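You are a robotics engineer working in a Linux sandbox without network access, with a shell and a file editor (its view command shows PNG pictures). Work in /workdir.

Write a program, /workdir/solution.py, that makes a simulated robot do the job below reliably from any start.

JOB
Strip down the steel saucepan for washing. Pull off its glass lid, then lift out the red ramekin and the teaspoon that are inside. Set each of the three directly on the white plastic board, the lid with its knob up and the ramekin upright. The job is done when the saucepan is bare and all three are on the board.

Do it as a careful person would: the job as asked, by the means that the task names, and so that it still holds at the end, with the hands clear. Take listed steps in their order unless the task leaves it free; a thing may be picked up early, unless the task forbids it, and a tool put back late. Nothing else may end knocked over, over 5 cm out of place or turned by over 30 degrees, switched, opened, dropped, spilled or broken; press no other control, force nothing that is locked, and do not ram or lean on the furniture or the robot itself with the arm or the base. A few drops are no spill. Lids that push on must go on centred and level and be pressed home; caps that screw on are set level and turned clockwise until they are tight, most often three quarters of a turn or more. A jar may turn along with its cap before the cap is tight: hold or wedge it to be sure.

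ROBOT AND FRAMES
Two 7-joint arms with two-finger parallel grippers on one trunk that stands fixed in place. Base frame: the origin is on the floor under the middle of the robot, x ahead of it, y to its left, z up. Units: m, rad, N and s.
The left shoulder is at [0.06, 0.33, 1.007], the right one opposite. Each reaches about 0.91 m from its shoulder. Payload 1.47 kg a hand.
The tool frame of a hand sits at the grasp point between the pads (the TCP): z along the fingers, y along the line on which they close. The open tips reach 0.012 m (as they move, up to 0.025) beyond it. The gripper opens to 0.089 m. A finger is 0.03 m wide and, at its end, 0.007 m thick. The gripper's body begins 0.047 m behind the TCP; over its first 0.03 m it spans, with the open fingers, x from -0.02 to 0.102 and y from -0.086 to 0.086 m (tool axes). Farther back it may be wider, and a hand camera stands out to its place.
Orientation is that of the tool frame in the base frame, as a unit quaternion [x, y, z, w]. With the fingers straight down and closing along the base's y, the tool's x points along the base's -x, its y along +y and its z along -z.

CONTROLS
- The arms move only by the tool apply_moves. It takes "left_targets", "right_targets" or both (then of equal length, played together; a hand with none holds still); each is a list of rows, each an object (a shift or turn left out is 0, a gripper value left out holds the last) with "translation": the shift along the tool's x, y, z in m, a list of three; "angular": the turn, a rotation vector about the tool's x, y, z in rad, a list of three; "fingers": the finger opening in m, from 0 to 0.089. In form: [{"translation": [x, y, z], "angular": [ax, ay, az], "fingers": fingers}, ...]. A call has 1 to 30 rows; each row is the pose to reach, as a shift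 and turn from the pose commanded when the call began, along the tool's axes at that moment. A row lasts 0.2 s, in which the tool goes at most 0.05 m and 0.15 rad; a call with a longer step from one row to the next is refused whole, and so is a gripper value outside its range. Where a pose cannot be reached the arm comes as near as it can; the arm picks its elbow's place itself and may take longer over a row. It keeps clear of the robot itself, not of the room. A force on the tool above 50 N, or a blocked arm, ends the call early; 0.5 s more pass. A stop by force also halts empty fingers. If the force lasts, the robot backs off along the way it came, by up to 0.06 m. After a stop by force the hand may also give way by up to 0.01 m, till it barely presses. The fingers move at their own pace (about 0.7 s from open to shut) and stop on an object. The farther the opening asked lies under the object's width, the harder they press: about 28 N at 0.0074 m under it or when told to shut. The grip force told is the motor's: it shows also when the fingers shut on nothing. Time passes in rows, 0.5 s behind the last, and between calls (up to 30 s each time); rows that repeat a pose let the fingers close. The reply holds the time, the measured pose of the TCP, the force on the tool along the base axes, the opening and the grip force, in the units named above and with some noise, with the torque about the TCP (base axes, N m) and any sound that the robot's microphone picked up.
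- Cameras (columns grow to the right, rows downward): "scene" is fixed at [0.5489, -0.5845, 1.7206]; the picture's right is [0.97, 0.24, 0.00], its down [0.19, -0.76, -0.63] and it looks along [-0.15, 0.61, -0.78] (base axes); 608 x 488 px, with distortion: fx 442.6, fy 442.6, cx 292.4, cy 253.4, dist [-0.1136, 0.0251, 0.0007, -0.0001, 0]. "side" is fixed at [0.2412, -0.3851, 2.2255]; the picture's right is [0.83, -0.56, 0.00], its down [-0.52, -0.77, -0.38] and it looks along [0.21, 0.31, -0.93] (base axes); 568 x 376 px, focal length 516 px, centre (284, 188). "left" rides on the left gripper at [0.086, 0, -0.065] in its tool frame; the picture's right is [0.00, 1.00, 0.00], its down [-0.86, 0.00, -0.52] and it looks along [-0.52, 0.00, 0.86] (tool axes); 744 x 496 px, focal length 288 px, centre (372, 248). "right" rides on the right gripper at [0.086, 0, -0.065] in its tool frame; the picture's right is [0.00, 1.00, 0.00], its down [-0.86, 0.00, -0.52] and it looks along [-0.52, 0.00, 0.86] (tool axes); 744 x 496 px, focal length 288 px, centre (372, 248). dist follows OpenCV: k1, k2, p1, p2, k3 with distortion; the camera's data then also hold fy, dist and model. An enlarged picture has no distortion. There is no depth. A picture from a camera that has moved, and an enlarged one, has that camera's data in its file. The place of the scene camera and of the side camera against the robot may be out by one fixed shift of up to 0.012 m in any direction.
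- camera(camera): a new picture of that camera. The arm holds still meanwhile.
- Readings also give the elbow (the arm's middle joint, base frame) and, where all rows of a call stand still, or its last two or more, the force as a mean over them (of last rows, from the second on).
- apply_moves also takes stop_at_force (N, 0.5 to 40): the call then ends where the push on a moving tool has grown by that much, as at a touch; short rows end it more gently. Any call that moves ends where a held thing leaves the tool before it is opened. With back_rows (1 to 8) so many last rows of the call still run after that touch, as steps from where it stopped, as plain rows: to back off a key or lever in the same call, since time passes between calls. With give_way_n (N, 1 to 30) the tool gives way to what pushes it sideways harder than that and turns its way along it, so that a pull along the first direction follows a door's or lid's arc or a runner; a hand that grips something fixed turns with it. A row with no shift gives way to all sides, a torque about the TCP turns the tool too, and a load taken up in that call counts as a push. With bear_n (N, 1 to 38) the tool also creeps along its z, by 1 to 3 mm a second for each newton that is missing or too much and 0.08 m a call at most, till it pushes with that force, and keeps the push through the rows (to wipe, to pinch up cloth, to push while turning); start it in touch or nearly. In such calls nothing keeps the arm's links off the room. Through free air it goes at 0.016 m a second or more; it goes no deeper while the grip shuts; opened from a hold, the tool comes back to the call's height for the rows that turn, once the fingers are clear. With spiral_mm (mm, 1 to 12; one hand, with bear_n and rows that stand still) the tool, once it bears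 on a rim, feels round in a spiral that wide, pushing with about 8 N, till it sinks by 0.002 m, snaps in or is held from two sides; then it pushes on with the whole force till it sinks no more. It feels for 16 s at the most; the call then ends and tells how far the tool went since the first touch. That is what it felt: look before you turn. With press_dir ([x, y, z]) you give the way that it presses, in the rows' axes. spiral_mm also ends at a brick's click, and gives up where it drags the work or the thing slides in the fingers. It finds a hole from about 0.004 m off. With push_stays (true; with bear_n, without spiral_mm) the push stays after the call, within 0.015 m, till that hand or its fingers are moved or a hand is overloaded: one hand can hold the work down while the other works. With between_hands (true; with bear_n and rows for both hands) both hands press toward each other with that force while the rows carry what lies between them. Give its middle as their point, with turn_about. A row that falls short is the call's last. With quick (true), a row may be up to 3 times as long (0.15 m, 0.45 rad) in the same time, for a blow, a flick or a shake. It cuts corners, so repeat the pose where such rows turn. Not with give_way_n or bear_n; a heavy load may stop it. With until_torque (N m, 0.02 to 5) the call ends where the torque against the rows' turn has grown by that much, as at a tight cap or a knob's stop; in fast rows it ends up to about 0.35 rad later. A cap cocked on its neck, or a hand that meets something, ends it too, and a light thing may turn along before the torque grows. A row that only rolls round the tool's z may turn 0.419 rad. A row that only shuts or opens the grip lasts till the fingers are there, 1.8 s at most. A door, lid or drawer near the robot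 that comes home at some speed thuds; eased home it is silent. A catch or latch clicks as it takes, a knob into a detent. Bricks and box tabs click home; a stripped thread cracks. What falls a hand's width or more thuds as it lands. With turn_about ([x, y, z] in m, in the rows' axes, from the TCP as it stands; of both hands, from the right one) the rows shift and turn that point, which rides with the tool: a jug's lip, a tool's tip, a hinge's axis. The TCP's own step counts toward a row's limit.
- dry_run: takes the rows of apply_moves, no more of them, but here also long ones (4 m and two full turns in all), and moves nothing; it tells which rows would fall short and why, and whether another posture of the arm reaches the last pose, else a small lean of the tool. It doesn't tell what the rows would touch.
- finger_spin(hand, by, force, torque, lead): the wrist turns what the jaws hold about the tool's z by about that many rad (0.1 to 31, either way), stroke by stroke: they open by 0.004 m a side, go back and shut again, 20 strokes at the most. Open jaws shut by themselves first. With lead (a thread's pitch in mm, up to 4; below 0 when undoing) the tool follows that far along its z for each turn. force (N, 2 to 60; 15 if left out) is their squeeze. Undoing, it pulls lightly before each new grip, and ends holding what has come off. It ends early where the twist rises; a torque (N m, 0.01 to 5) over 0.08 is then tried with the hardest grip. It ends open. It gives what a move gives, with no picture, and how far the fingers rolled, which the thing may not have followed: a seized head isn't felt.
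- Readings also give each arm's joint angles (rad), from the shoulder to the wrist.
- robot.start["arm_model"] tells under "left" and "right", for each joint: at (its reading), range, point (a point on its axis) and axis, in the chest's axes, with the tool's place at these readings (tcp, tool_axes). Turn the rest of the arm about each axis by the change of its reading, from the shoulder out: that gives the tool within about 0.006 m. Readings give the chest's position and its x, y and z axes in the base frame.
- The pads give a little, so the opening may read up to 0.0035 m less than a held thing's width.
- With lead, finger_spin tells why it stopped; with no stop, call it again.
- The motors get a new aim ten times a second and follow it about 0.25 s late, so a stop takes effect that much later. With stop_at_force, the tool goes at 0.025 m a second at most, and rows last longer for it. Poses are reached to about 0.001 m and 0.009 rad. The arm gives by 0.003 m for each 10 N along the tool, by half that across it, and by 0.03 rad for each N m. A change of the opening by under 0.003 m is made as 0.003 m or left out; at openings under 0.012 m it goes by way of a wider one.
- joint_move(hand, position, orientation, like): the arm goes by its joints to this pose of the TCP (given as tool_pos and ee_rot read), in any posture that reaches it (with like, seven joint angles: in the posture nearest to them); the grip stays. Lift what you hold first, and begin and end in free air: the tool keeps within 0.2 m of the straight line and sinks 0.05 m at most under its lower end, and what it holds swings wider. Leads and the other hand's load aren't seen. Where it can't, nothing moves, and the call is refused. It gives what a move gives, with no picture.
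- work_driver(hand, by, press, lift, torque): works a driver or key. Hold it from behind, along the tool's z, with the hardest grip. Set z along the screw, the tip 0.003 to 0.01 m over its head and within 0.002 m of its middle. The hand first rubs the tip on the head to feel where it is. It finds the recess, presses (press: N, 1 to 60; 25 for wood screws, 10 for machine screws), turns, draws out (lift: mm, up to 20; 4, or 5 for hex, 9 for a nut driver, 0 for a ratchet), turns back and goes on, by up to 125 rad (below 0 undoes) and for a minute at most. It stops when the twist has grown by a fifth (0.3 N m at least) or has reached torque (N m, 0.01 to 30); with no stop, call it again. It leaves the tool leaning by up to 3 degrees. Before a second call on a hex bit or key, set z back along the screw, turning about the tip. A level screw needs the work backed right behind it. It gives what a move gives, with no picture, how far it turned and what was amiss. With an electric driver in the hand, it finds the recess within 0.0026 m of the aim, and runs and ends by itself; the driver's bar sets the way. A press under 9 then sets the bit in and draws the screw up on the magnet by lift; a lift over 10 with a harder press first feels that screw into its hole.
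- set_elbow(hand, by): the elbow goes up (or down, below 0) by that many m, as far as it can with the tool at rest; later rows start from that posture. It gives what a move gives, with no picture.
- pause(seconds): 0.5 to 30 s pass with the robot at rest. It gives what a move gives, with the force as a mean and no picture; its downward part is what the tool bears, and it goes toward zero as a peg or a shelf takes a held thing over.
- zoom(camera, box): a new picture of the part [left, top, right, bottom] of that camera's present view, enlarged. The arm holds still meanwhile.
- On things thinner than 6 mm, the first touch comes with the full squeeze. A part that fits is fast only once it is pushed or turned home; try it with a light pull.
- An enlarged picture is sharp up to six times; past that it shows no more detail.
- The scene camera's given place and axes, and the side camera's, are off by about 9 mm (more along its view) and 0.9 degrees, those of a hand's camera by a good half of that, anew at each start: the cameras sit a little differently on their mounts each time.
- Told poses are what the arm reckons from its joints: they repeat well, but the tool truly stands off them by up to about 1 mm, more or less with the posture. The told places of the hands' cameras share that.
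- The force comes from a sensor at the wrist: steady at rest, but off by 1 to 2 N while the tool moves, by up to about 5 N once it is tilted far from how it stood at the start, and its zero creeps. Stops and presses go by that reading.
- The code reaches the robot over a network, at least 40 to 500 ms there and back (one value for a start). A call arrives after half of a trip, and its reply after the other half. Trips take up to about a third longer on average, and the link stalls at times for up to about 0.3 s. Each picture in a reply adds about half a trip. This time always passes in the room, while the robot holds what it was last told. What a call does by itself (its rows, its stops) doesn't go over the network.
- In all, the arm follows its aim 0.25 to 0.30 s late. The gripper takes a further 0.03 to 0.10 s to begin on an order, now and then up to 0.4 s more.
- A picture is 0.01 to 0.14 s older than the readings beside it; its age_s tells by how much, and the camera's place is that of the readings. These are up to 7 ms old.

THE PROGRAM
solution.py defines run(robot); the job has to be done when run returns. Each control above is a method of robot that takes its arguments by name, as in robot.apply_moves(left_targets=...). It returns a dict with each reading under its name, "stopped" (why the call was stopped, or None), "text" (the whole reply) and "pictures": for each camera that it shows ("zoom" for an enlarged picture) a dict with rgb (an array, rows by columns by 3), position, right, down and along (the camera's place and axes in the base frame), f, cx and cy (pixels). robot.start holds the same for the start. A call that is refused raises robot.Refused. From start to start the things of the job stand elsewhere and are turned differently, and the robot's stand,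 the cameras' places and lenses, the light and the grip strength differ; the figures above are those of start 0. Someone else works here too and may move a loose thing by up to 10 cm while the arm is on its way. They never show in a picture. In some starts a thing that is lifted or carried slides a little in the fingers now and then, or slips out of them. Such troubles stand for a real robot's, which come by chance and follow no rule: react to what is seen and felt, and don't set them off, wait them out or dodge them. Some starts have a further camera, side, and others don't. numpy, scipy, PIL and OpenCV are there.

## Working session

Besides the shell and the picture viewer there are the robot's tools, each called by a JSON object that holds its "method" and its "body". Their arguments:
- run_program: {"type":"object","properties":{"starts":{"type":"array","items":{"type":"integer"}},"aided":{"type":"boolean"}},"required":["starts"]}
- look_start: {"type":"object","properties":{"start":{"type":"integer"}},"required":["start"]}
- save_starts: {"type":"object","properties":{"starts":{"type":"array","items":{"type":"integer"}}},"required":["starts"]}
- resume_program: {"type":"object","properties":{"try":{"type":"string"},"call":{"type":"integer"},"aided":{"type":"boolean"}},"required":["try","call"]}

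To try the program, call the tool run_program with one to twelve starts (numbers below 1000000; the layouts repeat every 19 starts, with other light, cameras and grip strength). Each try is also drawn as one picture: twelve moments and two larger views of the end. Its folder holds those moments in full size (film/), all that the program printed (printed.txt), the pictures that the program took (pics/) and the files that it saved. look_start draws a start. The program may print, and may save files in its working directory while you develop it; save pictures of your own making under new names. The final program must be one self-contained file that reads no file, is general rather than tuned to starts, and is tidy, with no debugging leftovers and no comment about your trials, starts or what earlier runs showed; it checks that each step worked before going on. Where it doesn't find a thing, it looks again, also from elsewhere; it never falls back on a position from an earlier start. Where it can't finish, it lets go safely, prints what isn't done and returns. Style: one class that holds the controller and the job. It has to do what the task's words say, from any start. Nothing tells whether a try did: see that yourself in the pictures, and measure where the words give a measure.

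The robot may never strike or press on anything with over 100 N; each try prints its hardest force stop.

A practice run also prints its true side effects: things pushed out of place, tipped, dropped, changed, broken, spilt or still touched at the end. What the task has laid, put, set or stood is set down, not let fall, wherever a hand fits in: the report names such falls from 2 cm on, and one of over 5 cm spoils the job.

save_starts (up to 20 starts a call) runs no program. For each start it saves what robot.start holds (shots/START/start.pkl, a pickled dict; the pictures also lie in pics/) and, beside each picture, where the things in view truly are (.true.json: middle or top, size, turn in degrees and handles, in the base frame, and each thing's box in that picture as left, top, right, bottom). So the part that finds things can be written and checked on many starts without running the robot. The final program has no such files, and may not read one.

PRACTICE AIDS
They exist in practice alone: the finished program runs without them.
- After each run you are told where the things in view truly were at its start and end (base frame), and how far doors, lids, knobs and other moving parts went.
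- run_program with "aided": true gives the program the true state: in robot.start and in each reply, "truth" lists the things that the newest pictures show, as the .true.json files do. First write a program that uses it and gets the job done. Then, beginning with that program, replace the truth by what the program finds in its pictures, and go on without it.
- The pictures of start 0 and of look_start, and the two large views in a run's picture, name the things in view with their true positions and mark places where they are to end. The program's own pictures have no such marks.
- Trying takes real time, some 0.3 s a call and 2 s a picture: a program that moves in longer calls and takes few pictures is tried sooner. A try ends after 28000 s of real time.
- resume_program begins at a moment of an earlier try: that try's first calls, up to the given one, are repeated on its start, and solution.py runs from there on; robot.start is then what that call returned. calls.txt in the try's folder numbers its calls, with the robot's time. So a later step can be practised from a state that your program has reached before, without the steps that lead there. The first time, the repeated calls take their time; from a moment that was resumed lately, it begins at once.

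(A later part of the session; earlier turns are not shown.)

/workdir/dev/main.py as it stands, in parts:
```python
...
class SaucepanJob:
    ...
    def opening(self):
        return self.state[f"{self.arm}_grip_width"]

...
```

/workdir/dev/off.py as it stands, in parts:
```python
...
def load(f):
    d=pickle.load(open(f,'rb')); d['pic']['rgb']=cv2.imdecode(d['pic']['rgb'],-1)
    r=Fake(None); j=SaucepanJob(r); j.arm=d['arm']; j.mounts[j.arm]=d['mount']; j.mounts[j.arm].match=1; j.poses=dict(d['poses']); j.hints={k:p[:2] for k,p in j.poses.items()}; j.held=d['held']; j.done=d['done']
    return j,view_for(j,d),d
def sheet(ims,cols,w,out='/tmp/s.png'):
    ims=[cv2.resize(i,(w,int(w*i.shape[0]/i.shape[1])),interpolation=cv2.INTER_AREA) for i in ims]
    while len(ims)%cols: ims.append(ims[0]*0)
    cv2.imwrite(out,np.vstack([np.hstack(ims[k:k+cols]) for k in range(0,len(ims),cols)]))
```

```bash
cd /workdir && grep -n -B6 -A3 'EVENT stop' runs/009_start14/log.txt | cut -c1-230; grep -n 'pick failed' -B7 runs/009_start14/log.txt | cut -c1-200 | head -70; grep -h 'hold' runs/009_start*/log.txt | grep -v lid | head -50
```

```text
91-  86.3 #49 follow board True match 0.80 [ 0.4869 -0.1626  0.9     0.      0.      0.0145] err [-1 -2  0]
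92-  90.6 #50    apply l 15 [0.575, -0.2131, 1.018] F [0.4, -0.7, -2.5] w 0.0328 q [0.2, 0.7, 0.7, 1.4, -0.2, 0.6, -0.4] row 15 (left hand): the force on the tool changed 
93-  92.1 #51    apply l 2 [0.575, -0.2138, 1.0158] F [0.5, -0.6, -1.3] w 0.0328 q [0.2, 0.7, 0.7, 1.4, -0.2, 0.6, -0.4] row 2 (left hand): the force on the tool changed  
94-  92.1 #51 set_down lid False [ 0.5768 -0.2201  0.9522 -0.     -0.0042 -1.0365]
95-  92.1 #51 EVENT set_down failed lid
96-  93.9 #52    apply l 4 [0.5752, -0.2137, 1.083] F [0.8, -0.3, 0.9] w 0.0 q [0.3, 0.6, 0.7, 1.2, -0.2, 0.8, -0.4] row 4 (left hand): the held thing left the tool;  
97:  93.9 #52 EVENT stop:d pose is now the measured one
98-  95.3 #53    apply l 3 [0.5752, -0.2137, 1.083] F [0.4, -0.3, 1.1] w 0.0 q [0.3, 0.6, 0.7, 1.2, -0.2, 0.8, -0.4]  
99-  96.5 #54    apply l 2 [0.5749, -0.2137, 1.1128] F [0.7, -0.3, 0.8] w 0.0 q [0.3, 0.6, 0.7, 1.1, -0.2, 0.9, -0.4]  
100-  97.9 #55    apply l 2 [0.5346, -0.1696, 1.1301] F [0.3, -0.6, 1.3] w 0.0 q [0.1, 0.4, 0.8, 1.5, -0.0, 0.8, -0.4]  
--
209- 204.3 #116    apply r 12 [0.5783, -0.0938, 1.0004] F [-0.4, 0.0, 0.2] w 0.0694 q [0.4, -0.0, 0.1, 2.3, -0.1, 0.2, 0.1]  
210- 204.3 #117 snap 32 approach_lid_late cal 1.00
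211- 204.3 #117 follow lid True match 0.51 [ 0.5824 -0.0929  0.9091  0.0087  0.0844  0.    ] err [-6  0 -3]
212- 206.8 #118    apply r 6 [0.5814, -0.0962, 0.9719] F [-0.3, 0.3, -0.1] w 0.0694 q [0.4, 0.0, 0.1, 2.3, 0.1, 0.3, -0.1]  
213- 208.7 #119    apply r 3 [0.5825, -0.0968, 0.9747] F [-0.9, 0.4, 4.2] w 0.041 q [0.4, 0.0, 0.1, 2.2, 0.0, 0.3, -0.0]  
214- 210.4 #120    apply r 6 [0.5823, -0.0986, 1.0604] F [-0.3, 0.0, -0.1] w 0.0 q [0.4, -0.1, 0.1, 2.1, 0.1, 0.5, -0.0] row 5 (right hand): the held thing left the tool; 
215: 210.4 #120 EVENT stop:d pose is now the measured one
216- 211.8 #121    apply r 3 [0.5823, -0.0986, 1.0604] F [-0.2, 0.2, 0.0] w 0.0 q [0.4, -0.1, 0.1, 2.1, 0.1, 0.5, -0.0]  
217- 213.1 #122    apply r 2 [0.5819, -0.0985, 1.0903] F [0.0, -0.1, -0.1] w 0.0 q [0.4, -0.1, 0.1, 2.0, 0.1, 0.6, -0.0]  
218- 214.5 #123    apply r 2 [0.5408, -0.1171, 1.1286] F [-0.2, 0.0, 0.3] w 0.0 q [0.4, -0.3, 0.0, 2.1, 0.1, 0.7, -0.0]  
--
606- 547.3 #328    apply r 11 [0.4679, -0.0918, 1.0076] F [0.1, 0.0, 0.1] w 0.0694 q [0.4, -0.4, 0.1, 2.6, -0.1, 0.3, 0.2]  
607- 547.3 #329 snap 90 approach_lid_late cal 1.00
608- 547.3 #329 follow lid True match 0.96 [ 0.4741 -0.0885  0.9103  0.      0.      0.    ] err [-1  0 -1]
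609- 549.9 #330    apply r 7 [0.468, -0.0913, 0.9734] F [0.3, 0.0, 0.0] w 0.0694 q [0.4, -0.3, 0.2, 2.6, -0.1, 0.2, 0.2]  
610- 552.1 #331    apply r 3 [0.468, -0.0913, 0.9734] F [-0.6, -0.2, 0.2] w 0.041 q [0.4, -0.3, 0.2, 2.6, -0.1, 0.2, 0.2]  
611- 553.9 #332    apply r 6 [0.4679, -0.0912, 1.0509] F [0.3, -0.2, 0.4] w 0.0 q [0.4, -0.4, 0.1, 2.5, -0.0, 0.4, 0.1] row 5 (right hand): the held thing left the tool; 
612: 553.9 #332 EVENT stop:d pose is now the measured one
613- 555.3 #333    apply r 3 [0.4683, -0.0909, 1.0506] F [0.0, -0.1, 0.0] w 0.0 q [0.4, -0.4, 0.1, 2.5, -0.0, 0.4, 0.1]  
614- 556.5 #334    apply r 2 [0.4678, -0.0913, 1.0802] F [0.1, 0.2, -0.3] w 0.0 q [0.4, -0.5, 0.1, 2.4, -0.0, 0.5, 0.1]  
615- 557.8 #335    apply r 2 [0.4349, -0.1099, 1.1299] F [0.2, -0.2, 0.3] w 0.0 q [0.4, -0.6, 0.1, 2.4, -0.0, 0.7, 0.1]  
212- 206.8 #118    apply r 6 [0.5814, -0.0962, 0.9719] F [-0.3, 0.3, -0.1] w 0.0694 q [0.4, 0.0, 0.1, 2.3, 0.1, 0.3, -0.1]  
213- 208.7 #119    apply r 3 [0.5825, -0.0968, 0.9747] F [-0.9, 0.4, 4.2] w 0.041 q [0.4, 0.0, 0.1, 2.2, 0.0, 0.3, -0.0]  
214- 210.4 #120    apply r 6 [0.5823, -0.0986, 1.0604] F [-0.3, 0.0, -0.1] w 0.0 q [0.4, -0.1, 0.1, 2.1, 0.1, 0.5, -0.0] row 5 (right hand): the held thing left the tool; 
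215- 210.4 #120 EVENT stop:d pose is now the measured one
216- 211.8 #121    apply r 3 [0.5823, -0.0986, 1.0604] F [-0.2, 0.2, 0.0] w 0.0 q [0.4, -0.1, 0.1, 2.1, 0.1, 0.5, -0.0]  
217- 213.1 #122    apply r 2 [0.5819, -0.0985, 1.0903] F [0.0, -0.1, -0.1] w 0.0 q [0.4, -0.1, 0.1, 2.0, 0.1, 0.6, -0.0]  
218- 214.5 #123    apply r 2 [0.5408, -0.1171, 1.1286] F [-0.2, 0.0, 0.3] w 0.0 q [0.4, -0.3, 0.0, 2.1, 0.1, 0.7, -0.0]  
219: 214.5 #123 EVENT pick failed lid
--
329- 311.5 #183 grasp lid right [28. 38.  0.] [-0.006  -0.0032  0.0627] reach 0.223 clear 0.075
330- 313.9 #184    apply r 3 [0.4709, -0.0899, 1.0606] F [-0.3, -0.2, 0.4] w 0.0889 q [0.5, -0.4, 0.1, 2.5, -0.0, 0.4, 0.1]  
331- 313.9 #185 snap 49 approach_lid cal 1.00
332- 313.9 #185 follow lid False match 0.42 [ 0.477  -0.0865  0.9095  0.      0.      0.    ] err 
333- 313.9 #185 detect lid False score 0.74 [ 0.477  -0.0825  0.905 ]
334- 315.6 #186    apply r 2 [0.4711, -0.0895, 1.0905] F [0.1, 0.2, -0.1] w 0.0889 q [0.5, -0.5, 0.1, 2.4, -0.0, 0.5, 0.0]  
335- 316.8 #187    apply r 2 [0.4384, -0.1097, 1.1285] F [0.2, 0.3, -0.2] w 0.0889 q [0.5, -0.6, 0.0, 2.4, 0.0, 0.7, 0.0]  
336: 316.8 #187 EVENT pick failed lid
--
354- 324.2 #194    apply r 2 [0.4725, -0.0894, 1.0603] F [0.0, 0.1, 0.2] w 0.0698 q [0.5, -0.4, -0.0, 2.5, 0.1, 0.4, -0.0]  
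355- 325.6 #195    apply r 3 [0.4726, -0.0894, 1.0605] F [0.0, 0.1, 0.1] w 0.0698 q [0.5, -0.4, -0.0, 2.5, 0.1, 0.4, -0.0]  
356- 328.9 #196    apply r 11 [0.4718, -0.0894, 1.0065] F [-0.1, 0.1, 0.4] w 0.0698 q [0.6, -0.4, -0.0, 2.6, 0.1, 0.2, -0.1]  
357- 328.9 #197 snap 53 approach_lid_late cal 1.00
358- 328.9 #197 follow lid False match 0.42 [ 0.477  -0.0818  0.9085  0.0713  0.0151  0.    ] err 
359- 330.7 #198    apply r 3 [0.4714, -0.0898, 1.0595] F [-0.1, -0.2, 0.2] w 0.0698 q [0.5, -0.4, -0.0, 2.5, 0.1, 0.4, -0.0]  
360- 332.0 #199    apply r 2 [0.4391, -0.1092, 1.1285] F [-0.4, 0.7, -0.2] w 0.0698 q [0.5, -0.6, -0.0, 2.4, 0.1, 0.7, -0.0]  
361: 332.0 #199 EVENT pick failed lid
--
375- 336.8 #204 grasp lid right [32. 38.  0.] [-0.0057 -0.0035  0.0627] reach 0.224 clear 0.075
376- 339.0 #205    apply r 3 [0.4712, -0.0907, 1.06] F [0.1, 0.2, 0.1] w 0.0889 q [0.5, -0.4, -0.0, 2.5, 0.0, 0.4, -0.1]  
377- 339.0 #206 snap 56 approach_lid cal 1.00
378- 339.0 #206 follow lid False match 0.44 [ 0.477  -0.0872  0.9093  0.      0.      0.    ] err 
379- 339.0 #206 detect lid False score 0.73 [ 0.477  -0.0832  0.905 ]
380- 340.8 #207    apply r 2 [0.4718, -0.0903, 1.09] F [-0.1, -0.1, 0.1] w 0.0889 q [0.5, -0.5, -0.0, 2.4, 0.0, 0.5, -0.1]  
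381- 342.0 #208    apply r 2 [0.4376, -0.1099, 1.1295] F [-0.1, 0.0, -0.1] w 0.0889 q [0.5, -0.6, -0.0, 2.4, 0.0, 0.7, -0.0]  
382: 342.0 #208 EVENT pick failed lid
--
537- 486.9 #291 grasp lid right [31. 38.  0.] [-0.0058 -0.0035  0.0627] reach 0.225 clear 0.075
538- 489.0 #292    apply r 3 [0.4694, -0.0932, 1.0603] F [-0.2, 0.1, -0.1] w 0.0889 q [0.5, -0.4, -0.0, 2.5, 0.0, 0.4, -0.0]  
539- 489.0 #293 snap 80 approach_lid cal 1.00
540- 489.0 #293 follow lid False match 0.40 [ 0.4753 -0.0898  0.9099  0.      0.      0.    ] err 
541- 489.0 #293 detect lid False score 0.74 [ 0.4753 -0.0858  0.905 ]
542- 490.7 #294    apply r 2 [0.469, -0.0935, 1.0899] F [-0.1, 0.1, -0.1] w 0.0889 q [0.5, -0.5, 0.0, 2.4, 0.0, 0.5, -0.0]  
543- 491.9 #295    apply r 2 [0.4364, -0.1123, 1.1284] F [-0.3, -0.3, 0.0] w 0.0889 q [0.5, -0.6, 0.0, 2.4, 0.0, 0.7, -0.0]  
544: 491.9 #295 EVENT pick failed lid
--
609- 549.9 #330    apply r 7 [0.468, -0.0913, 0.9734] F [0.3, 0.0, 0.0] w 0.0694 q [0.4, -0.3, 0.2, 2.6, -0.1, 0.2, 0.2]  
610- 552.1 #331    apply r 3 [0.468, -0.0913, 0.9734] F [-0.6, -0.2, 0.2] w 0.041 q [0.4, -0.3, 0.2, 2.6, -0.1, 0.2, 0.2]  
611- 553.9 #332    apply r 6 [0.4679, -0.0912, 1.0509] F [0.3, -0.2, 0.4] w 0.0 q [0.4, -0.4, 0.1, 2.5, -0.0, 0.4, 0.1] row 5 (right hand): the held thing left the tool; 
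612- 553.9 #332 EVENT stop:d pose is now the measured one
613- 555.3 #333    apply r 3 [0.4683, -0.0909, 1.0506] F [0.0, -0.1, 0.0] w 0.0 q [0.4, -0.4, 0.1, 2.5, -0.0, 0.4, 0.1]  
614- 556.5 #334    apply r 2 [0.4678, -0.0913, 1.0802] F [0.1, 0.2, -0.3] w 0.0 q [0.4, -0.5, 0.1, 2.4, -0.0, 0.5, 0.1]  
615- 557.8 #335    apply r 2 [0.4349, -0.1099, 1.1299] F [0.2, -0.2, 0.3] w 0.0 q [0.4, -0.6, 0.1, 2.4, -0.0, 0.7, 0.1]  
616: 557.8 #335 EVENT pick failed lid
--
628- 563.2 #340 grasp lid right [29. 38.  0.] [-0.0059 -0.0032  0.0627] reach 0.225 clear 0.075
629- 565.3 #341    apply r 3 [0.4696, -0.0957, 1.0609] F [-0.2, 0.3, 0.4] w 0.0889 q [0.5, -0.4, 0.0, 2.5, 0.0, 0.5, 0.0]  
630- 565.3 #342 snap 93 approach_lid cal 1.00
631- 565.3 #342 follow lid False match 0.42 [ 0.4754 -0.0917  0.9098  0.      0.      0.    ] err 
632- 565.3 #342 detect lid False score 0.75 [ 0.4754 -0.0877  0.905 ]
633- 567.0 #343    apply r 2 [0.4691, -0.096, 1.09] F [0.1, 0.0, 0.1] w 0.0889 q [0.5, -0.5, 0.0, 2.4, 0.0, 0.5, 0.0]  
634- 568.3 #344    apply r 2 [0.4368, -0.1138, 1.1294] F [0.1, 0.1, 0.3] w 0.0889 q [0.5, -0.6, 0.0, 2.4, 0.0, 0.7, 0.0]  
635: 568.3 #344 EVENT pick failed lid
  71.5 #44 hold ramekin match 0.92 shift [-1. -2. -4.] tilt 5.0 true 5 [ 0. -1.]
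  75.2 #46 hold ramekin match 0.92 shift [ 0.  0. -0.] tilt 0.2 true 1 [1. 1.]
 121.8 #70 hold spoon match -1.00 shift [0. 0. 0.] tilt 0.1 true 13 [2. 1.]
 125.5 #72 hold spoon match -1.00 shift [0. 0. 0.] tilt 0.2 true 13 [3. 2.]
  75.1 #44 hold ramekin match 0.95 shift [-2. -1. -3.] tilt 4.6 true 5 [-1. -2.]
  79.0 #46 hold ramekin match 0.94 shift [ 0. -0. -0.] tilt 0.5 true 1 [-0. -0.]
 125.4 #70 hold spoon match -1.00 shift [0. 0. 0.] tilt 0.1 true 14 [-4.  0.]
 129.4 #72 hold spoon match -1.00 shift [0. 0. 0.] tilt 0.0 true 14 [-5.  0.]
 136.9 #77 hold spoon match -1.00 shift [0. 0. 0.] tilt 0.2 true 14 [-4.  1.]
 141.0 #79 hold spoon match -1.00 shift [0. 0. 0.] tilt 0.3 true 14 [-4.  1.]
 148.5 #84 hold spoon match -1.00 shift [0. 0. 0.] tilt 0.1 true 14 [-5.  0.]
 152.4 #86 hold spoon match -1.00 shift [0. 0. 0.] tilt 0.1 true 14 [-4.  0.]
 160.0 #91 hold spoon match -1.00 shift [0. 0. 0.] tilt 0.1 true 14 [-4.  1.]
 164.0 #93 hold spoon match -1.00 shift [0. 0. 0.] tilt 0.2 true 14 [-4.  1.]
 171.7 #98 hold spoon match -1.00 shift [0. 0. 0.] tilt 0.2 true 14 [-4.  1.]
 175.6 #100 hold spoon match -1.00 shift [0. 0. 0.] tilt 0.3 true 13 [-4.  1.]
  87.2 #44 hold ramekin match 0.93 shift [-0.  1. -2.] tilt 3.5 true 5 [-3. -1.]
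  91.8 #46 hold ramekin match 0.93 shift [ 0.  0. -0.] tilt 0.3 true 3 [-1. -1.]
 182.8 #84 hold spoon match -1.00 shift [0. 0. 0.] tilt 0.3 true 17 [-0.  2.]
 187.5 #86 hold spoon match -1.00 shift [0. 0. 0.] tilt 0.2 true 17 [-0.  2.]
 195.9 #91 hold spoon match -1.00 shift [0. 0. 0.] tilt 0.1 true 17 [-0.  1.]
 200.5 #93 hold spoon match -1.00 shift [0. 0. 0.] tilt 0.1 true 17 [1. 2.]
 209.2 #98 hold spoon match -1.00 shift [0. 0. 0.] tilt 0.1 true 17 [-0.  2.]
 213.8 #100 hold spoon match -1.00 shift [0. 0. 0.] tilt 0.1 true 17 [-0.  1.]
 222.2 #105 hold spoon match -1.00 shift [0. 0. 0.] tilt 0.3 true 18 [0. 1.]
 226.8 #107 hold spoon match -1.00 shift [0. 0. 0.] tilt 0.1 true 17 [-0.  1.]
 235.3 #112 hold spoon match -1.00 shift [0. 0. 0.] tilt 0.4 true 17 [-0.  2.]
 239.9 #114 hold spoon match -1.00 shift [0. 0. 0.] tilt 0.2 true 17 [-0.  2.]
  77.5 #44 hold ramekin match 0.92 shift [-2.  0. -2.] tilt 4.9 true 5 [-1. -1.]
  81.6 #46 hold ramekin match 0.92 shift [-0. -0.  0.] tilt 0.2 true 2 [-0. -0.]
 169.2 #87 hold spoon match -1.00 shift [0. 0. 0.] tilt 0.0 true 76 [-7.  4.]
 173.3 #89 hold spoon match -1.00 shift [0. 0. 0.] tilt 0.0 true 76 [-6.  5.]
 183.8 #94 hold spoon match -1.00 shift [0. 0. 0.] tilt 0.1 true 76 [-6.  4.]
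 187.9 #96 hold spoon match -1.00 shift [0. 0. 0.] tilt 0.1 true 76 [-7.  5.]
 198.3 #101 hold spoon match -1.00 shift [0. 0. 0.] tilt 0.3 true 76 [-6.  4.]
 202.4 #103 hold spoon match -1.00 shift [0. 0. 0.] tilt 0.4 true 75 [-6.  4.]
 212.7 #108 hold spoon match -1.00 shift [0. 0. 0.] tilt 0.4 true 76 [-7.  4.]
 216.8 #110 hold spoon match -1.00 shift [0. 0. 0.] tilt 0.4 true 76 [-7.  4.]
 227.2 #115 hold spoon match -1.00 shift [0. 0. 0.] tilt 0.3 true 76 [-7.  4.]
 231.3 #117 hold spoon match -1.00 shift [0. 0. 0.] tilt 0.3 true 76 [-6.  5.]
  79.4 #44 hold ramekin match 0.92 shift [-1.  1. -3.] tilt 4.1 true 5 [-1. -1.]
  83.6 #46 hold ramekin match 0.94 shift [-0. -0.  0.] tilt 0.2 true 1 [0. 1.]
 135.6 #71 hold spoon match -1.00 shift [0. 0. 0.] tilt 0.1 true 13 [1. 4.]
 139.7 #73 hold spoon match -1.00 shift [0. 0. 0.] tilt 0.1 true 13 [2. 4.]
 146.6 #78 hold spoon match -1.00 shift [0. 0. 0.] tilt 0.1 true 13 [1. 3.]
 150.7 #80 hold spoon match -1.00 shift [0. 0. 0.] tilt 0.2 true 13 [1. 5.]
 157.6 #85 hold spoon match -1.00 shift [0. 0. 0.] tilt 0.2 true 13 [1. 4.]
 161.6 #87 hold spoon match -1.00 shift [0. 0. 0.] tilt 0.2 true 13 [2. 4.]
 168.8 #92 hold spoon match -1.00 shift [0. 0. 0.] tilt 0.2 true 13 [2. 5.]
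 172.8 #94 hold spoon match -1.00 shift [0. 0. 0.] tilt 0.2 true 13 [2. 4.]
```

```bash
cd /workdir && for s in 008_start1 009_start{2,3,7,8,9,10,11,12,15}; do echo == $s; grep -E 'grasp spoon|follow spoon|apply . 3 .* w 0.00[0-9]|apply . 3 .* w 0.0 ' runs/$s/log.txt | awk '/grasp spoon/{g=$0} /follow spoon/{f=$0} /apply/{if(g){print substr(g,1,130); print substr(f,1,130); print substr($0,1,100)}; g=""}'; grep 'hold spoon' runs/$s/log.txt | head -1; python3 - <<E
import pickle,glob
for f in sorted(glob.glob('runs/$s/*approach_spoon_late.pkl')): t=pickle.load(open(f,'rb'))['truth']['teaspoon']; print('   natural',t['tilt'],t['foot_top_z'],t['yaw'])
E
done
```

```text
== 008_start1
  97.7 #57 grasp spoon left [96. 24. 15.] [ 0.0193 -0.0062  0.0292] reach 0.046 clear 0.006
 113.2 #63 follow spoon True match 0.45 [0.483  0.2449 0.905  0.     0.     1.6082] err [-1 -3  0]
 120.9 #67    apply l 3 [0.4881, 0.2637, 0.937] F [0.6, -0.6, -0.1] w 0.0068 q [-0.4, 0.3, 0.8, 1.9,
 128.3 #70 hold spoon match -1.00 shift [0. 0. 0.] tilt 0.2 true 13 [-1.  3.]
   natural 13 [0.902, 0.923] -89.0
== 009_start2
 102.5 #57 grasp spoon left [92. 19. 14.] [ 0.0164 -0.0058  0.0301] reach 0.063 clear 0.008
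 117.9 #63 follow spoon True match 0.55 [0.5328 0.2937 0.905  0.     0.     1.6134] err [ 0 -4  0]
 125.8 #67    apply l 3 [0.5386, 0.3102, 0.9362] F [-0.2, -0.1, -0.1] w 0.0068 q [-0.3, 0.3, 0.5, 1.
 135.6 #71 hold spoon match -1.00 shift [0. 0. 0.] tilt 0.1 true 13 [1. 4.]
   natural 13 [0.902, 0.923] -89.0
== 009_start3
 119.7 #70 grasp spoon left [98. 20.  3.] [ 0.0157 -0.0012  0.0305] reach 0.043 clear 0.014
 133.9 #76 follow spoon True match 0.47 [0.5626 0.2454 0.905  0.     0.     1.7448] err [ 0 -3  1]
 141.4 #80    apply l 3 [0.5615, 0.2611, 0.9343] F [0.0, -0.5, 1.0] w 0.0071 q [-0.2, 0.3, 0.5, 1.7,
 148.6 #83 hold spoon match -1.00 shift [0. 0. 0.] tilt 0.3 true 12 [-1.  3.]
   natural 18 [0.901, 0.924] -81.0
   natural 18 [0.901, 0.924] -81.0
== 009_start7
  89.5 #57 grasp spoon left [92. 21. 14.] [ 0.023  -0.006   0.0297] reach 0.053 clear 0.010
 103.6 #63 follow spoon True match 0.43 [0.5306 0.2421 0.905  0.     0.     1.6609] err [-2 -6  0]
 110.6 #67    apply l 3 [0.535, 0.2649, 0.937] F [0.6, -1.6, -0.2] w 0.0068 q [-0.2, 0.4, 0.5, 1.7, 
 118.0 #70 hold spoon match -1.00 shift [0. 0. 0.] tilt 0.2 true 3 [-2.  5.]
   natural 13 [0.902, 0.923] -89.0
== 009_start8
 105.0 #57 grasp spoon left [92. 19. 14.] [ 0.0164 -0.0058  0.0301] reach 0.041 clear 0.009
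 120.2 #63 follow spoon True match 0.52 [0.583  0.2426 0.905  0.     0.     1.6032] err [ 0 -5  0]
 128.6 #67    apply l 3 [0.5891, 0.2594, 0.9361] F [-0.1, 0.1, 0.1] w 0.0068 q [0.0, 0.5, 0.3, 1.4, 
 134.7 #70 hold spoon match -1.00 shift [0. 0. 0.] tilt 0.1 true 14 [-5.  1.]
   natural 13 [0.902, 0.923] -89.0
== 009_start9
 118.1 #70 grasp spoon left [100.  21.  -1.] [0.0162 0.0004 0.0305] reach 0.050 clear 0.015
 132.9 #76 follow spoon True match 0.51 [0.5583 0.3061 0.905  0.     0.     1.7545] err [0 1 1]
 140.1 #80    apply l 3 [0.5554, 0.3214, 0.9331] F [-0.4, -0.3, 0.5] w 0.0073 q [-0.3, 0.2, 0.5, 1.9
 147.3 #83 hold spoon match -1.00 shift [0. 0. 0.] tilt 0.3 true 14 [2. 0.]
   natural 18 [0.901, 0.924] -79.0
   natural 18 [0.901, 0.924] -79.0
== 009_start10
  93.0 #57 grasp spoon left [92. 19. 14.] [ 0.0164 -0.0058  0.0301] reach 0.063 clear 0.009
 107.3 #63 follow spoon True match 0.32 [0.483  0.2994 0.905  0.     0.     1.6079] err [0 1 0]
 114.4 #67    apply l 3 [0.4884, 0.3161, 0.9362] F [0.0, 0.1, 0.3] w 0.0068 q [-0.4, 0.2, 0.6, 2.0, 
 121.8 #70 hold spoon match -1.00 shift [0. 0. 0.] tilt 0.1 true 13 [2. 1.]
   natural 13 [0.902, 0.923] -89.0
== 009_start11
  96.9 #57 grasp spoon left [92. 19. 14.] [ 0.0164 -0.0058  0.0301] reach 0.063 clear 0.009
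 111.9 #63 follow spoon True match 0.47 [0.5336 0.2936 0.905  0.     0.     1.6152] err [ 1 -4  0]
 119.3 #67    apply l 3 [0.5388, 0.3099, 0.9365] F [-0.5, -0.1, -0.1] w 0.0069 q [-0.3, 0.3, 0.5, 1.
 125.4 #70 hold spoon match -1.00 shift [0. 0. 0.] tilt 0.1 true 14 [-4.  0.]
   natural 13 [0.902, 0.923] -89.0
== 009_start12
 144.7 #70 grasp spoon left [103.  20.  -2.] [0.0207 0.001  0.0306] reach 0.033 clear 0.015
 162.2 #76 follow spoon True match 0.42 [0.5188 0.2451 0.905  0.     0.     1.7815] err [ 0 -4  1]
 171.3 #80    apply l 3 [0.5137, 0.2651, 0.9345] F [0.1, 0.0, 0.1] w 0.0073 q [-0.4, 0.1, 0.8, 2.0, 
 182.8 #84 hold spoon match -1.00 shift [0. 0. 0.] tilt 0.3 true 17 [-0.  2.]
   natural 18 [0.901, 0.924] -76.0
   natural 18 [0.901, 0.924] -76.0
== 009_start15
 136.8 #73 grasp spoon right [100.  30. -13.] [0.026  0.0054 0.0283] reach 0.016 clear 0.002
 151.1 #79 follow spoon True match 0.68 [0.6139 0.1958 0.905  0.     0.     1.7326] err [ 2 -4  0]
 159.0 #83    apply r 3 [0.6047, 0.2206, 0.9385] F [-0.2, 0.3, 1.6] w 0.0029 q [0.6, 0.8, 0.3, 1.1, 
 169.2 #87 hold spoon match -1.00 shift [0. 0. 0.] tilt 0.0 true 76 [-7.  4.]
   natural 13 [0.902, 0.923] -83.0
   natural 13 [0.902, 0.923] -83.0
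```

```bash
cd /workdir && tail -32 runs/009_start9/log.txt | cut -c1-210; python3 - <<'E'
import sys; sys.path.insert(0,'dev')
from off import *
ims=[]
for f in sorted(glob.glob('runs/009_start9/*spoon*.pkl'))[-3:]+sorted(glob.glob('runs/009_start15/*set_down_spoon*.pkl'))[:2]+sorted(glob.glob('runs/009_start7/*set_down_spoon*.pkl'))[-1:]:
    j,v,d=load(f); ims.append(cv2.cvtColor(d['pic']['rgb'],cv2.COLOR_RGB2BGR)[130:430,150:600]); print(f,d['truth']['teaspoon'],j.opening())
sheet(ims,2,744)
E
```

```text
 155.2 #88 snap 24 look_board cal 1.00
 155.2 #88 follow board True match 0.98 [ 0.499  -0.1414  0.9     0.      0.     -0.012 ] err [ 0 -4  0]
 155.2 #88 detect board True score 0.78 [ 0.4941 -0.1417  0.9   ]
 155.2 #88 spot spoon left reach 0.059 [ 0.4064 -0.2237  0.9115  0.      0.     -0.1495] on board [-0.0916 -0.0835] 0.1s
 158.3 #89    apply l 9 [0.4219, -0.2259, 1.0469] F [1.0, 0.5, -0.3] w 0.0073 q [0.5, 0.6, 0.9, 1.2, -0.8, 1.4, 1.2]  
 158.3 #90 snap 25 set_down_spoon cal 1.00
 158.3 #90 hold spoon match -1.00 shift [0. 0. 0.] tilt 0.2 true 17 [1. 0.]
 158.3 #90 follow board True match 0.56 [ 0.5016 -0.1379  0.9     0.      0.     -0.0131] err [ 3 -1  0]
 162.1 #91    apply l 15 [0.4226, -0.226, 0.9746] F [0.3, 1.1, -0.1] w 0.0027 q [0.5, 0.7, 0.9, 1.4, -0.9, 1.2, 1.3]  
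 162.1 #92 snap 26 set_down_spoon_late cal 1.00
 162.1 #92 hold spoon match -1.00 shift [0. 0. 0.] tilt 0.2 true 92 [2. 3.]
 162.1 #92 follow board False match 0.00 [ 0.5016 -0.1379  0.9     0.      0.     -0.0131] err 
 162.1 #92 set_down spoon False [ 0.4072 -0.2239  0.9465 -0.0038 -0.0019 -0.1481]
 162.1 #92 EVENT set_down failed spoon
 163.5 #93    apply l 4 [0.4222, -0.2263, 1.0299] F [0.9, 1.0, -0.7] w 0.0 q [0.5, 0.6, 0.9, 1.3, -0.8, 1.3, 1.3] row 4 (left hand): the held thing left the tool;  
 163.5 #93 EVENT stop:d pose is now the measured one
 164.7 #94    apply l 3 [0.4219, -0.2266, 1.0298] F [0.9, 0.7, -0.2] w 0.0 q [0.5, 0.6, 0.9, 1.3, -0.8, 1.3, 1.3]  
 165.7 #95    apply l 2 [0.4223, -0.2263, 1.0603] F [0.8, 0.6, -0.7] w 0.0 q [0.5, 0.6, 0.9, 1.2, -0.8, 1.4, 1.2]  
 166.9 #96    apply l 3 [0.394, -0.1819, 1.1278] F [0.9, 0.4, -0.9] w 0.0 q [0.4, 0.4, 1.0, 1.3, -0.7, 1.5, 1.2]  
 169.0 #97    joint l 0 [0.4535, -0.0864, 1.1705] F [1.2, 0.9, -0.7] w 0.0 q [0.8, -0.1, -0.0, 1.8, 0.0, 0.9, -0.0]  
 170.8 #98    apply l 3 [0.4535, -0.0864, 1.1703] F [0.9, 0.6, -0.8] w 0.0887 q [0.8, -0.1, -0.0, 1.8, 0.0, 0.9, -0.0]  
 170.8 #99 snap 27 look_board cal 1.00
 170.8 #99 follow board True match 0.99 [ 0.4984 -0.1411  0.9     0.      0.     -0.0099] err [-1 -4  0]
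 170.8 #99 detect board True score 0.97 [ 0.4976 -0.1419  0.9   ]
 170.8 #99 follow lid True match 0.90 [ 0.543  -0.131   0.9094  0.      0.      0.    ] err [-1 -3 -2]
 170.8 #99 detect lid True score 0.81 [ 0.5407 -0.1291  0.905 ]
 170.8 #99 follow ramekin True match 0.97 [ 0.397  -0.0793  0.9083  0.      0.      0.    ] err [-1 -3 -3]
 170.8 #99 detect ramekin True score 0.96 [ 0.3958 -0.0782  0.905 ]
 173.0 #100    joint l 0 [0.3703, -0.1642, 1.1199] F [0.6, 1.0, -0.4] w 0.0887 q [0.9, -0.0, 0.1, 1.9, 0.0, 0.8, -0.0]  
 173.0 #101 snap 28 look_spoon cal 1.00
 173.0 #101 follow spoon True match 0.69 [ 0.4139 -0.2035  0.9115  0.      0.      5.6911] err [-5 -1  0]
 173.0 #101 detect spoon True score 0.81 [ 0.4139 -0.2048  0.905 ]
runs/009_start9/25_set_down_spoon.pkl {'name': 'teaspoon', 'centre': [0.405, -0.224, 1.024], 'size': [0.14, 0.029, 0.014], 'yaw': 174.0, 'tilt': 17, 'foot_top_z': [1.012, 1.036], 'handles': [[0.424, -0.226, 1.023]]} 0.0073
runs/009_start9/26_set_down_spoon_late.pkl {'name': 'teaspoon', 'centre': [0.405, -0.227, 0.949], 'size': [0.14, 0.029, 0.014], 'yaw': -176.0, 'tilt': 92, 'foot_top_z': [0.928, 0.969], 'handles': [[0.425, -0.226, 0.947]]} 0.0027
runs/009_start9/28_look_spoon.pkl {'name': 'teaspoon', 'centre': [0.419, -0.203, 0.919], 'size': [0.14, 0.029, 0.014], 'yaw': 147.0, 'tilt': 176, 'foot_top_z': [0.908, 0.931], 'handles': [[0.435, -0.214, 0.921]]} 0.0887
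runs/009_start15/23_set_down_spoon.pkl {'name': 'teaspoon', 'centre': [0.608, -0.259, 1.03], 'size': [0.14, 0.029, 0.014], 'yaw': 76.0, 'tilt': 76, 'foot_top_z': [1.009, 1.051], 'handles': [[0.604, -0.278, 1.028]]} 0.0029
runs/009_start15/24_set_down_spoon_late.pkl {'name': 'teaspoon', 'centre': [0.608, -0.259, 0.958], 'size': [0.14, 0.029, 0.014], 'yaw': 76.0, 'tilt': 76, 'foot_top_z': [0.937, 0.979], 'handles': [[0.604, -0.278, 0.956]]} 0.0029
runs/009_start7/19_set_down_spoon_late.pkl {'name': 'teaspoon', 'centre': [0.415, -0.239, 0.955], 'size': [0.14, 0.029, 0.014], 'yaw': 149.0, 'tilt': 3, 'foot_top_z': [0.946, 0.963], 'handles': [[0.432, -0.249, 0.955]]} 0.0068
```

View /tmp/s.png

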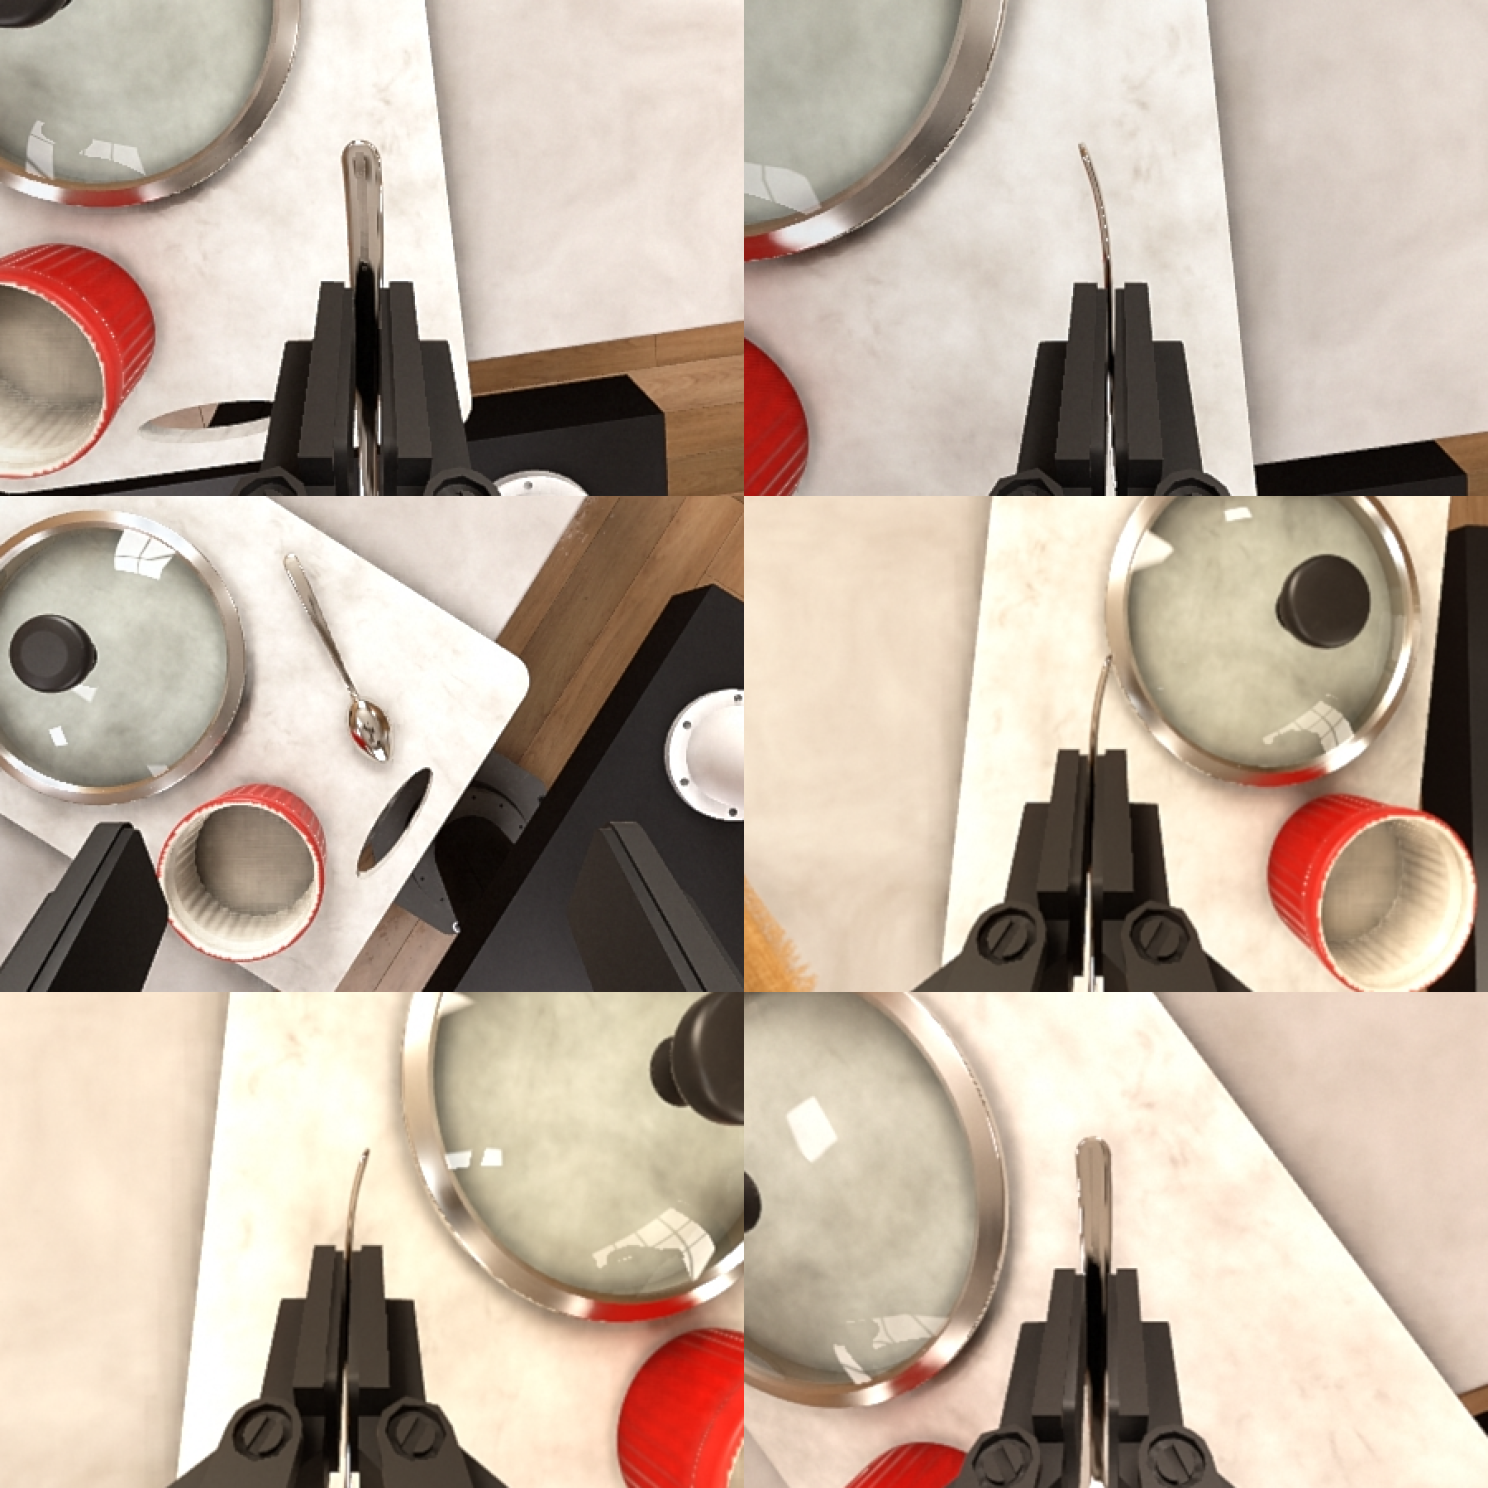

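```bash
cd /workdir && grep -E ' (spot|grasp) |switch' runs/009_start15/log.txt | cut -c1-170 | head -24; grep 'follow board' runs/009_start15/log.txt | head -1;  for s in 2 3 7 8 9 10 11 12; do grep -E ' spot spoon' runs/009_start$s/log.txt | head -2 | cut -c1-150; done; python3 - <<'E'
import json,glob
for s in range(19):
    T={t['name']:t for t in json.load(open(sorted(glob.glob(f'/workdir/shots/{s}/pics/*scene*.true.json'))[0]))} if glob.glob(f'/workdir/shots/{s}/pics/*scene*.true.json') else None
    if T: print(s,T['plastic board']['centre'],T['plastic board']['yaw'],T['saucepan lid']['centre'])
E
ls shots/0 shots/0/pics
```

```text
  13.7 #9 grasp lid left [-14.  38.   0.] [-0.0066  0.0016  0.0627] reach 0.221 clear 0.035
  13.7 #9 spot lid left reach 0.022 [ 0.4872 -0.3515  0.9115  0.      0.     -0.776 ] on board [-0.0224  0.0158] 0.2s
  13.7 #9 grasp lid left [-13.  38.   0.] [-0.0066  0.0015  0.0627] reach 0.221 clear 0.035
  26.8 #18 spot lid left reach 0.024 [ 0.4871 -0.3496  0.9115  0.      0.     -0.8324] on board [-0.0206  0.0162] 0.2s
  55.1 #33 grasp ramekin left [-70.  17.  -4.] [-0.0386 -0.0064  0.0509] reach 0.108 clear 0.008
  55.1 #33 spot ramekin left reach 0.054 [ 0.4491 -0.2068  0.9115  0.      0.     -0.5883] on board [0.1173 0.074 ] 0.2s
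  55.1 #33 grasp ramekin left [-70.  18.  -4.] [-0.0387 -0.0064  0.0508] reach 0.111 clear 0.008
  72.8 #42 spot ramekin left reach 0.072 [ 0.449  -0.2074  0.9115  0.      0.     -0.2043] on board [0.1166 0.0739] 0.2s
 100.4 #57 grasp spoon left [92. 17. 15.] [ 0.0182 -0.006   0.0302] reach 0.025 clear 0.010
 100.4 #57 spot spoon left reach 0.005 [ 0.5479 -0.2083  0.9115  0.      0.     -2.4857] on board [ 0.1301 -0.0233] 0.1s
 100.4 #57 grasp spoon left [92. 19. 14.] [ 0.0164 -0.0058  0.0301] reach 0.026 clear 0.008
 100.4 #57 spot spoon left reach 0.002 [ 0.5794 -0.2239  0.9115  0.      0.     -1.6461] on board [ 0.1192 -0.0567] 0.1s
 100.4 #57 grasp spoon right [92. 29.  5.] [ 0.0213 -0.0021  0.0289] reach -0.017 clear -0.003
 100.4 #57 spot spoon right reach 0.063 [ 0.6041 -0.2549  0.9115  0.      0.     -1.5451] on board [ 0.0919 -0.0856] 0.2s
 100.4 #57 grasp spoon left [92. 18. 13.] [ 0.019  -0.0055  0.0302] reach 0.031 clear 0.008
 127.9 #70 grasp spoon left [99. 20.  1.] [ 0.0178 -0.0002  0.0306] reach 0.034 clear 0.013
 127.9 #70 spot spoon left reach -0.000 [ 0.5439 -0.2237  0.9115  0.      0.     -0.7055] on board [ 0.1129 -0.0218] 0.1s
 127.9 #70 grasp spoon left [99. 20. -1.] [0.019  0.0004 0.0306] reach 0.034 clear 0.014
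 127.9 #70 spot spoon left reach -0.001 [ 0.5454 -0.2218  0.9115  0.      0.     -0.6528] on board [ 0.115 -0.023] 0.1s
 127.9 #70 grasp spoon right [ 99.  28. -13.] [0.0235 0.0052 0.0287] reach 0.013 clear 0.004
 127.9 #70 spot spoon right reach 0.037 [ 0.6025 -0.2543  0.9115  0.      0.     -1.5218] on board [ 0.0909 -0.0841] 0.1s
 127.9 #70 EVENT arm switch
 136.8 #73 grasp spoon right [100.  30. -13.] [0.026  0.0054 0.0283] reach 0.016 clear 0.002
 160.9 #84 spot spoon right reach 0.037 [ 0.6015 -0.2548  0.9115  0.      0.     -1.5049] on board [ 0.0903 -0.0832] 0.2s
  11.0 #7 follow board True match 0.95 [ 0.5061 -0.3315  0.9     0.      0.      1.4279] err [-2  2  0]
 102.5 #57 spot spoon left reach 0.074 [ 0.5362 -0.1475  0.9115  0.      0.     -1.3944] on board [ 0.0911 -0.082 ] 0.1s
 127.8 #68 spot spoon left reach 0.079 [ 0.5358 -0.1473  0.9115  0.      0.     -1.3872] on board [ 0.0913 -0.0816] 0.2s
  93.5 #57 spot spoon left reach 0.044 [ 0.4118 -0.2316  0.9115  0.      0.     -0.778 ] on board [0.0718 0.0578] 0.1s
 119.7 #70 spot spoon left reach 0.037 [ 0.4073 -0.2501  0.9115  0.      0.     -0.4169] on board [0.0742 0.0762] 0.2s
  89.5 #57 spot spoon left reach 0.099 [ 0.3704 -0.2384  0.9115  0.      0.     -2.2329] on board [-0.1177 -0.0542] 0.2s
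 112.4 #68 spot spoon left reach 0.035 [ 0.4126 -0.2343  0.9115  0.      0.     -0.6581] on board [-0.0754 -0.0538] 0.1s
 105.0 #57 spot spoon left reach 0.059 [ 0.4563 -0.0789  0.9115  0.      0.      0.1331] on board [-0.0906  0.0831] 0.1s
 130.8 #68 spot spoon left reach 0.065 [ 0.4563 -0.0789  0.9115  0.      0.      0.1323] on board [-0.0906  0.0831] 0.1s
  93.0 #57 spot spoon left reach 0.055 [ 0.4251 -0.1997  0.9115  0.      0.     -0.671 ] on board [-0.0732 -0.0591] 0.1s
 118.1 #70 spot spoon left reach 0.062 [ 0.404  -0.223   0.9115  0.      0.     -0.1519] on board [-0.0935 -0.0829] 0.2s
  93.0 #57 spot spoon left reach 0.034 [ 0.3489 -0.2692  0.9115  0.      0.     -3.069 ] on board [-0.0942 -0.0865] 0.2s
 116.2 #68 spot spoon left reach 0.040 [ 0.3676 -0.2389  0.9115  0.      0.     -0.6245] on board [-0.0737 -0.0573] 0.1s
  96.9 #57 spot spoon left reach 0.099 [ 0.4005 -0.066   0.9115  0.      0.      0.0898] on board [ 0.0984 -0.0852] 0.2s
 121.2 #68 spot spoon left reach 0.105 [ 0.4023 -0.066   0.9115  0.      0.      0.0878] on board [ 0.0967 -0.0855] 0.2s
 114.0 #57 spot spoon left reach 0.159 [ 0.3517 -0.1634  0.9115  0.      0.     -1.7468] on board [0.0916 0.0838] 0.1s
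 144.7 #70 spot spoon left reach 0.120 [ 0.3505 -0.1635  0.9115  0.      0.     -1.7578] on board [0.0914 0.0847] 0.1s
shots/0:
pics
start.pkl

shots/0/pics:
000_left.json
000_left.png
000_left.true.json
000_right.json
000_right.png
000_right.true.json
000_scene.json
000_scene.png
000_scene.true.json
000_side.json
000_side.png
000_side.true.jsonTraceback (most recent call last):
  File "<stdin>", line 3, in <module>
TypeError: string indices must be integers, not 'str'
```

```bash
cd /workdir && python3 - <<'E'
import json,glob
for s in range(38):
    J=json.load(open(f'/workdir/shots/{s}/pics/000_scene.true.json'))
    L=J if isinstance(J,list) else [v for v in J.values() if isinstance(v,list)][0]
    T={t['name']:t for t in L}
    print(s,T['plastic board']['centre'][:2],T['plastic board']['yaw'],T['saucepan lid']['centre'][:2],T['saucepan']['yaw'], [n for n in T if n not in ('plastic board','saucepan lid','saucepan')] if s<1 else '')
E
```

```text
0 [0.487, -0.167] -6.0 [0.563, 0.25] -90.0 ['ramekin', 'teaspoon']
1 [0.452, -0.179] 177.0 [0.513, 0.25] -90.0 
2 [0.464, -0.247] -85.0 [0.563, 0.3] -90.0 
3 [0.487, -0.183] 175.0 [0.563, 0.25] -90.0 
4 [0.42, -0.331] 87.0 [0.513, 0.2] -90.0 
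5 [0.442, -0.241] -5.0 [0.513, 0.25] -90.0 
6 [0.437, -0.283] 172.0 [0.512, 0.2] -90.0 
7 [0.485, -0.177] -175.0 [0.563, 0.25] -90.0 Traceback (most recent call last):
  File "<stdin>", line 6, in <module>
KeyError: 'saucepan'
```

```bash
cd /workdir && python3 - <<'E'
import json,glob
for s in range(19):
    T={}
    for f in glob.glob(f'/workdir/shots/{s}/pics/*.true.json'):
        J=json.load(open(f))
        L=J if isinstance(J,list) else [v for v in J.values() if isinstance(v,list)][0]
        T.update({t['name']:t for t in L})
    print(s,T['plastic board']['centre'][:2],T['plastic board']['yaw'],T['saucepan lid']['centre'][:2])
E
```

```text
0 [0.487, -0.167] -6.0 [0.563, 0.25]
1 [0.452, -0.179] 177.0 [0.513, 0.25]
2 [0.464, -0.247] -85.0 [0.563, 0.3]
3 [0.487, -0.183] 175.0 [0.563, 0.25]
4 [0.42, -0.331] 87.0 [0.513, 0.2]
5 [0.442, -0.241] -5.0 [0.513, 0.25]
6 [0.437, -0.283] 172.0 [0.512, 0.2]
7 [0.485, -0.177] -175.0 [0.563, 0.25]
8 [0.551, -0.162] -178.0 [0.612, 0.25]
9 [0.499, -0.137] 179.0 [0.563, 0.3]
10 [0.435, -0.177] 4.0 [0.513, 0.3]
11 [0.486, -0.164] 172.0 [0.563, 0.3]
12 [0.432, -0.261] -92.0 [0.512, 0.25]
13 [0.439, -0.229] -174.0 [0.513, 0.25]
14 [0.488, -0.161] 1.0 [0.562, 0.25]
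15 [0.508, -0.334] -99.0 [0.613, 0.2]
16 [0.408, -0.227] -95.0 [0.513, 0.25]
17 [0.493, -0.222] 172.0 [0.562, 0.25]
18 [0.456, -0.202] -179.0 [0.513, 0.25]
```

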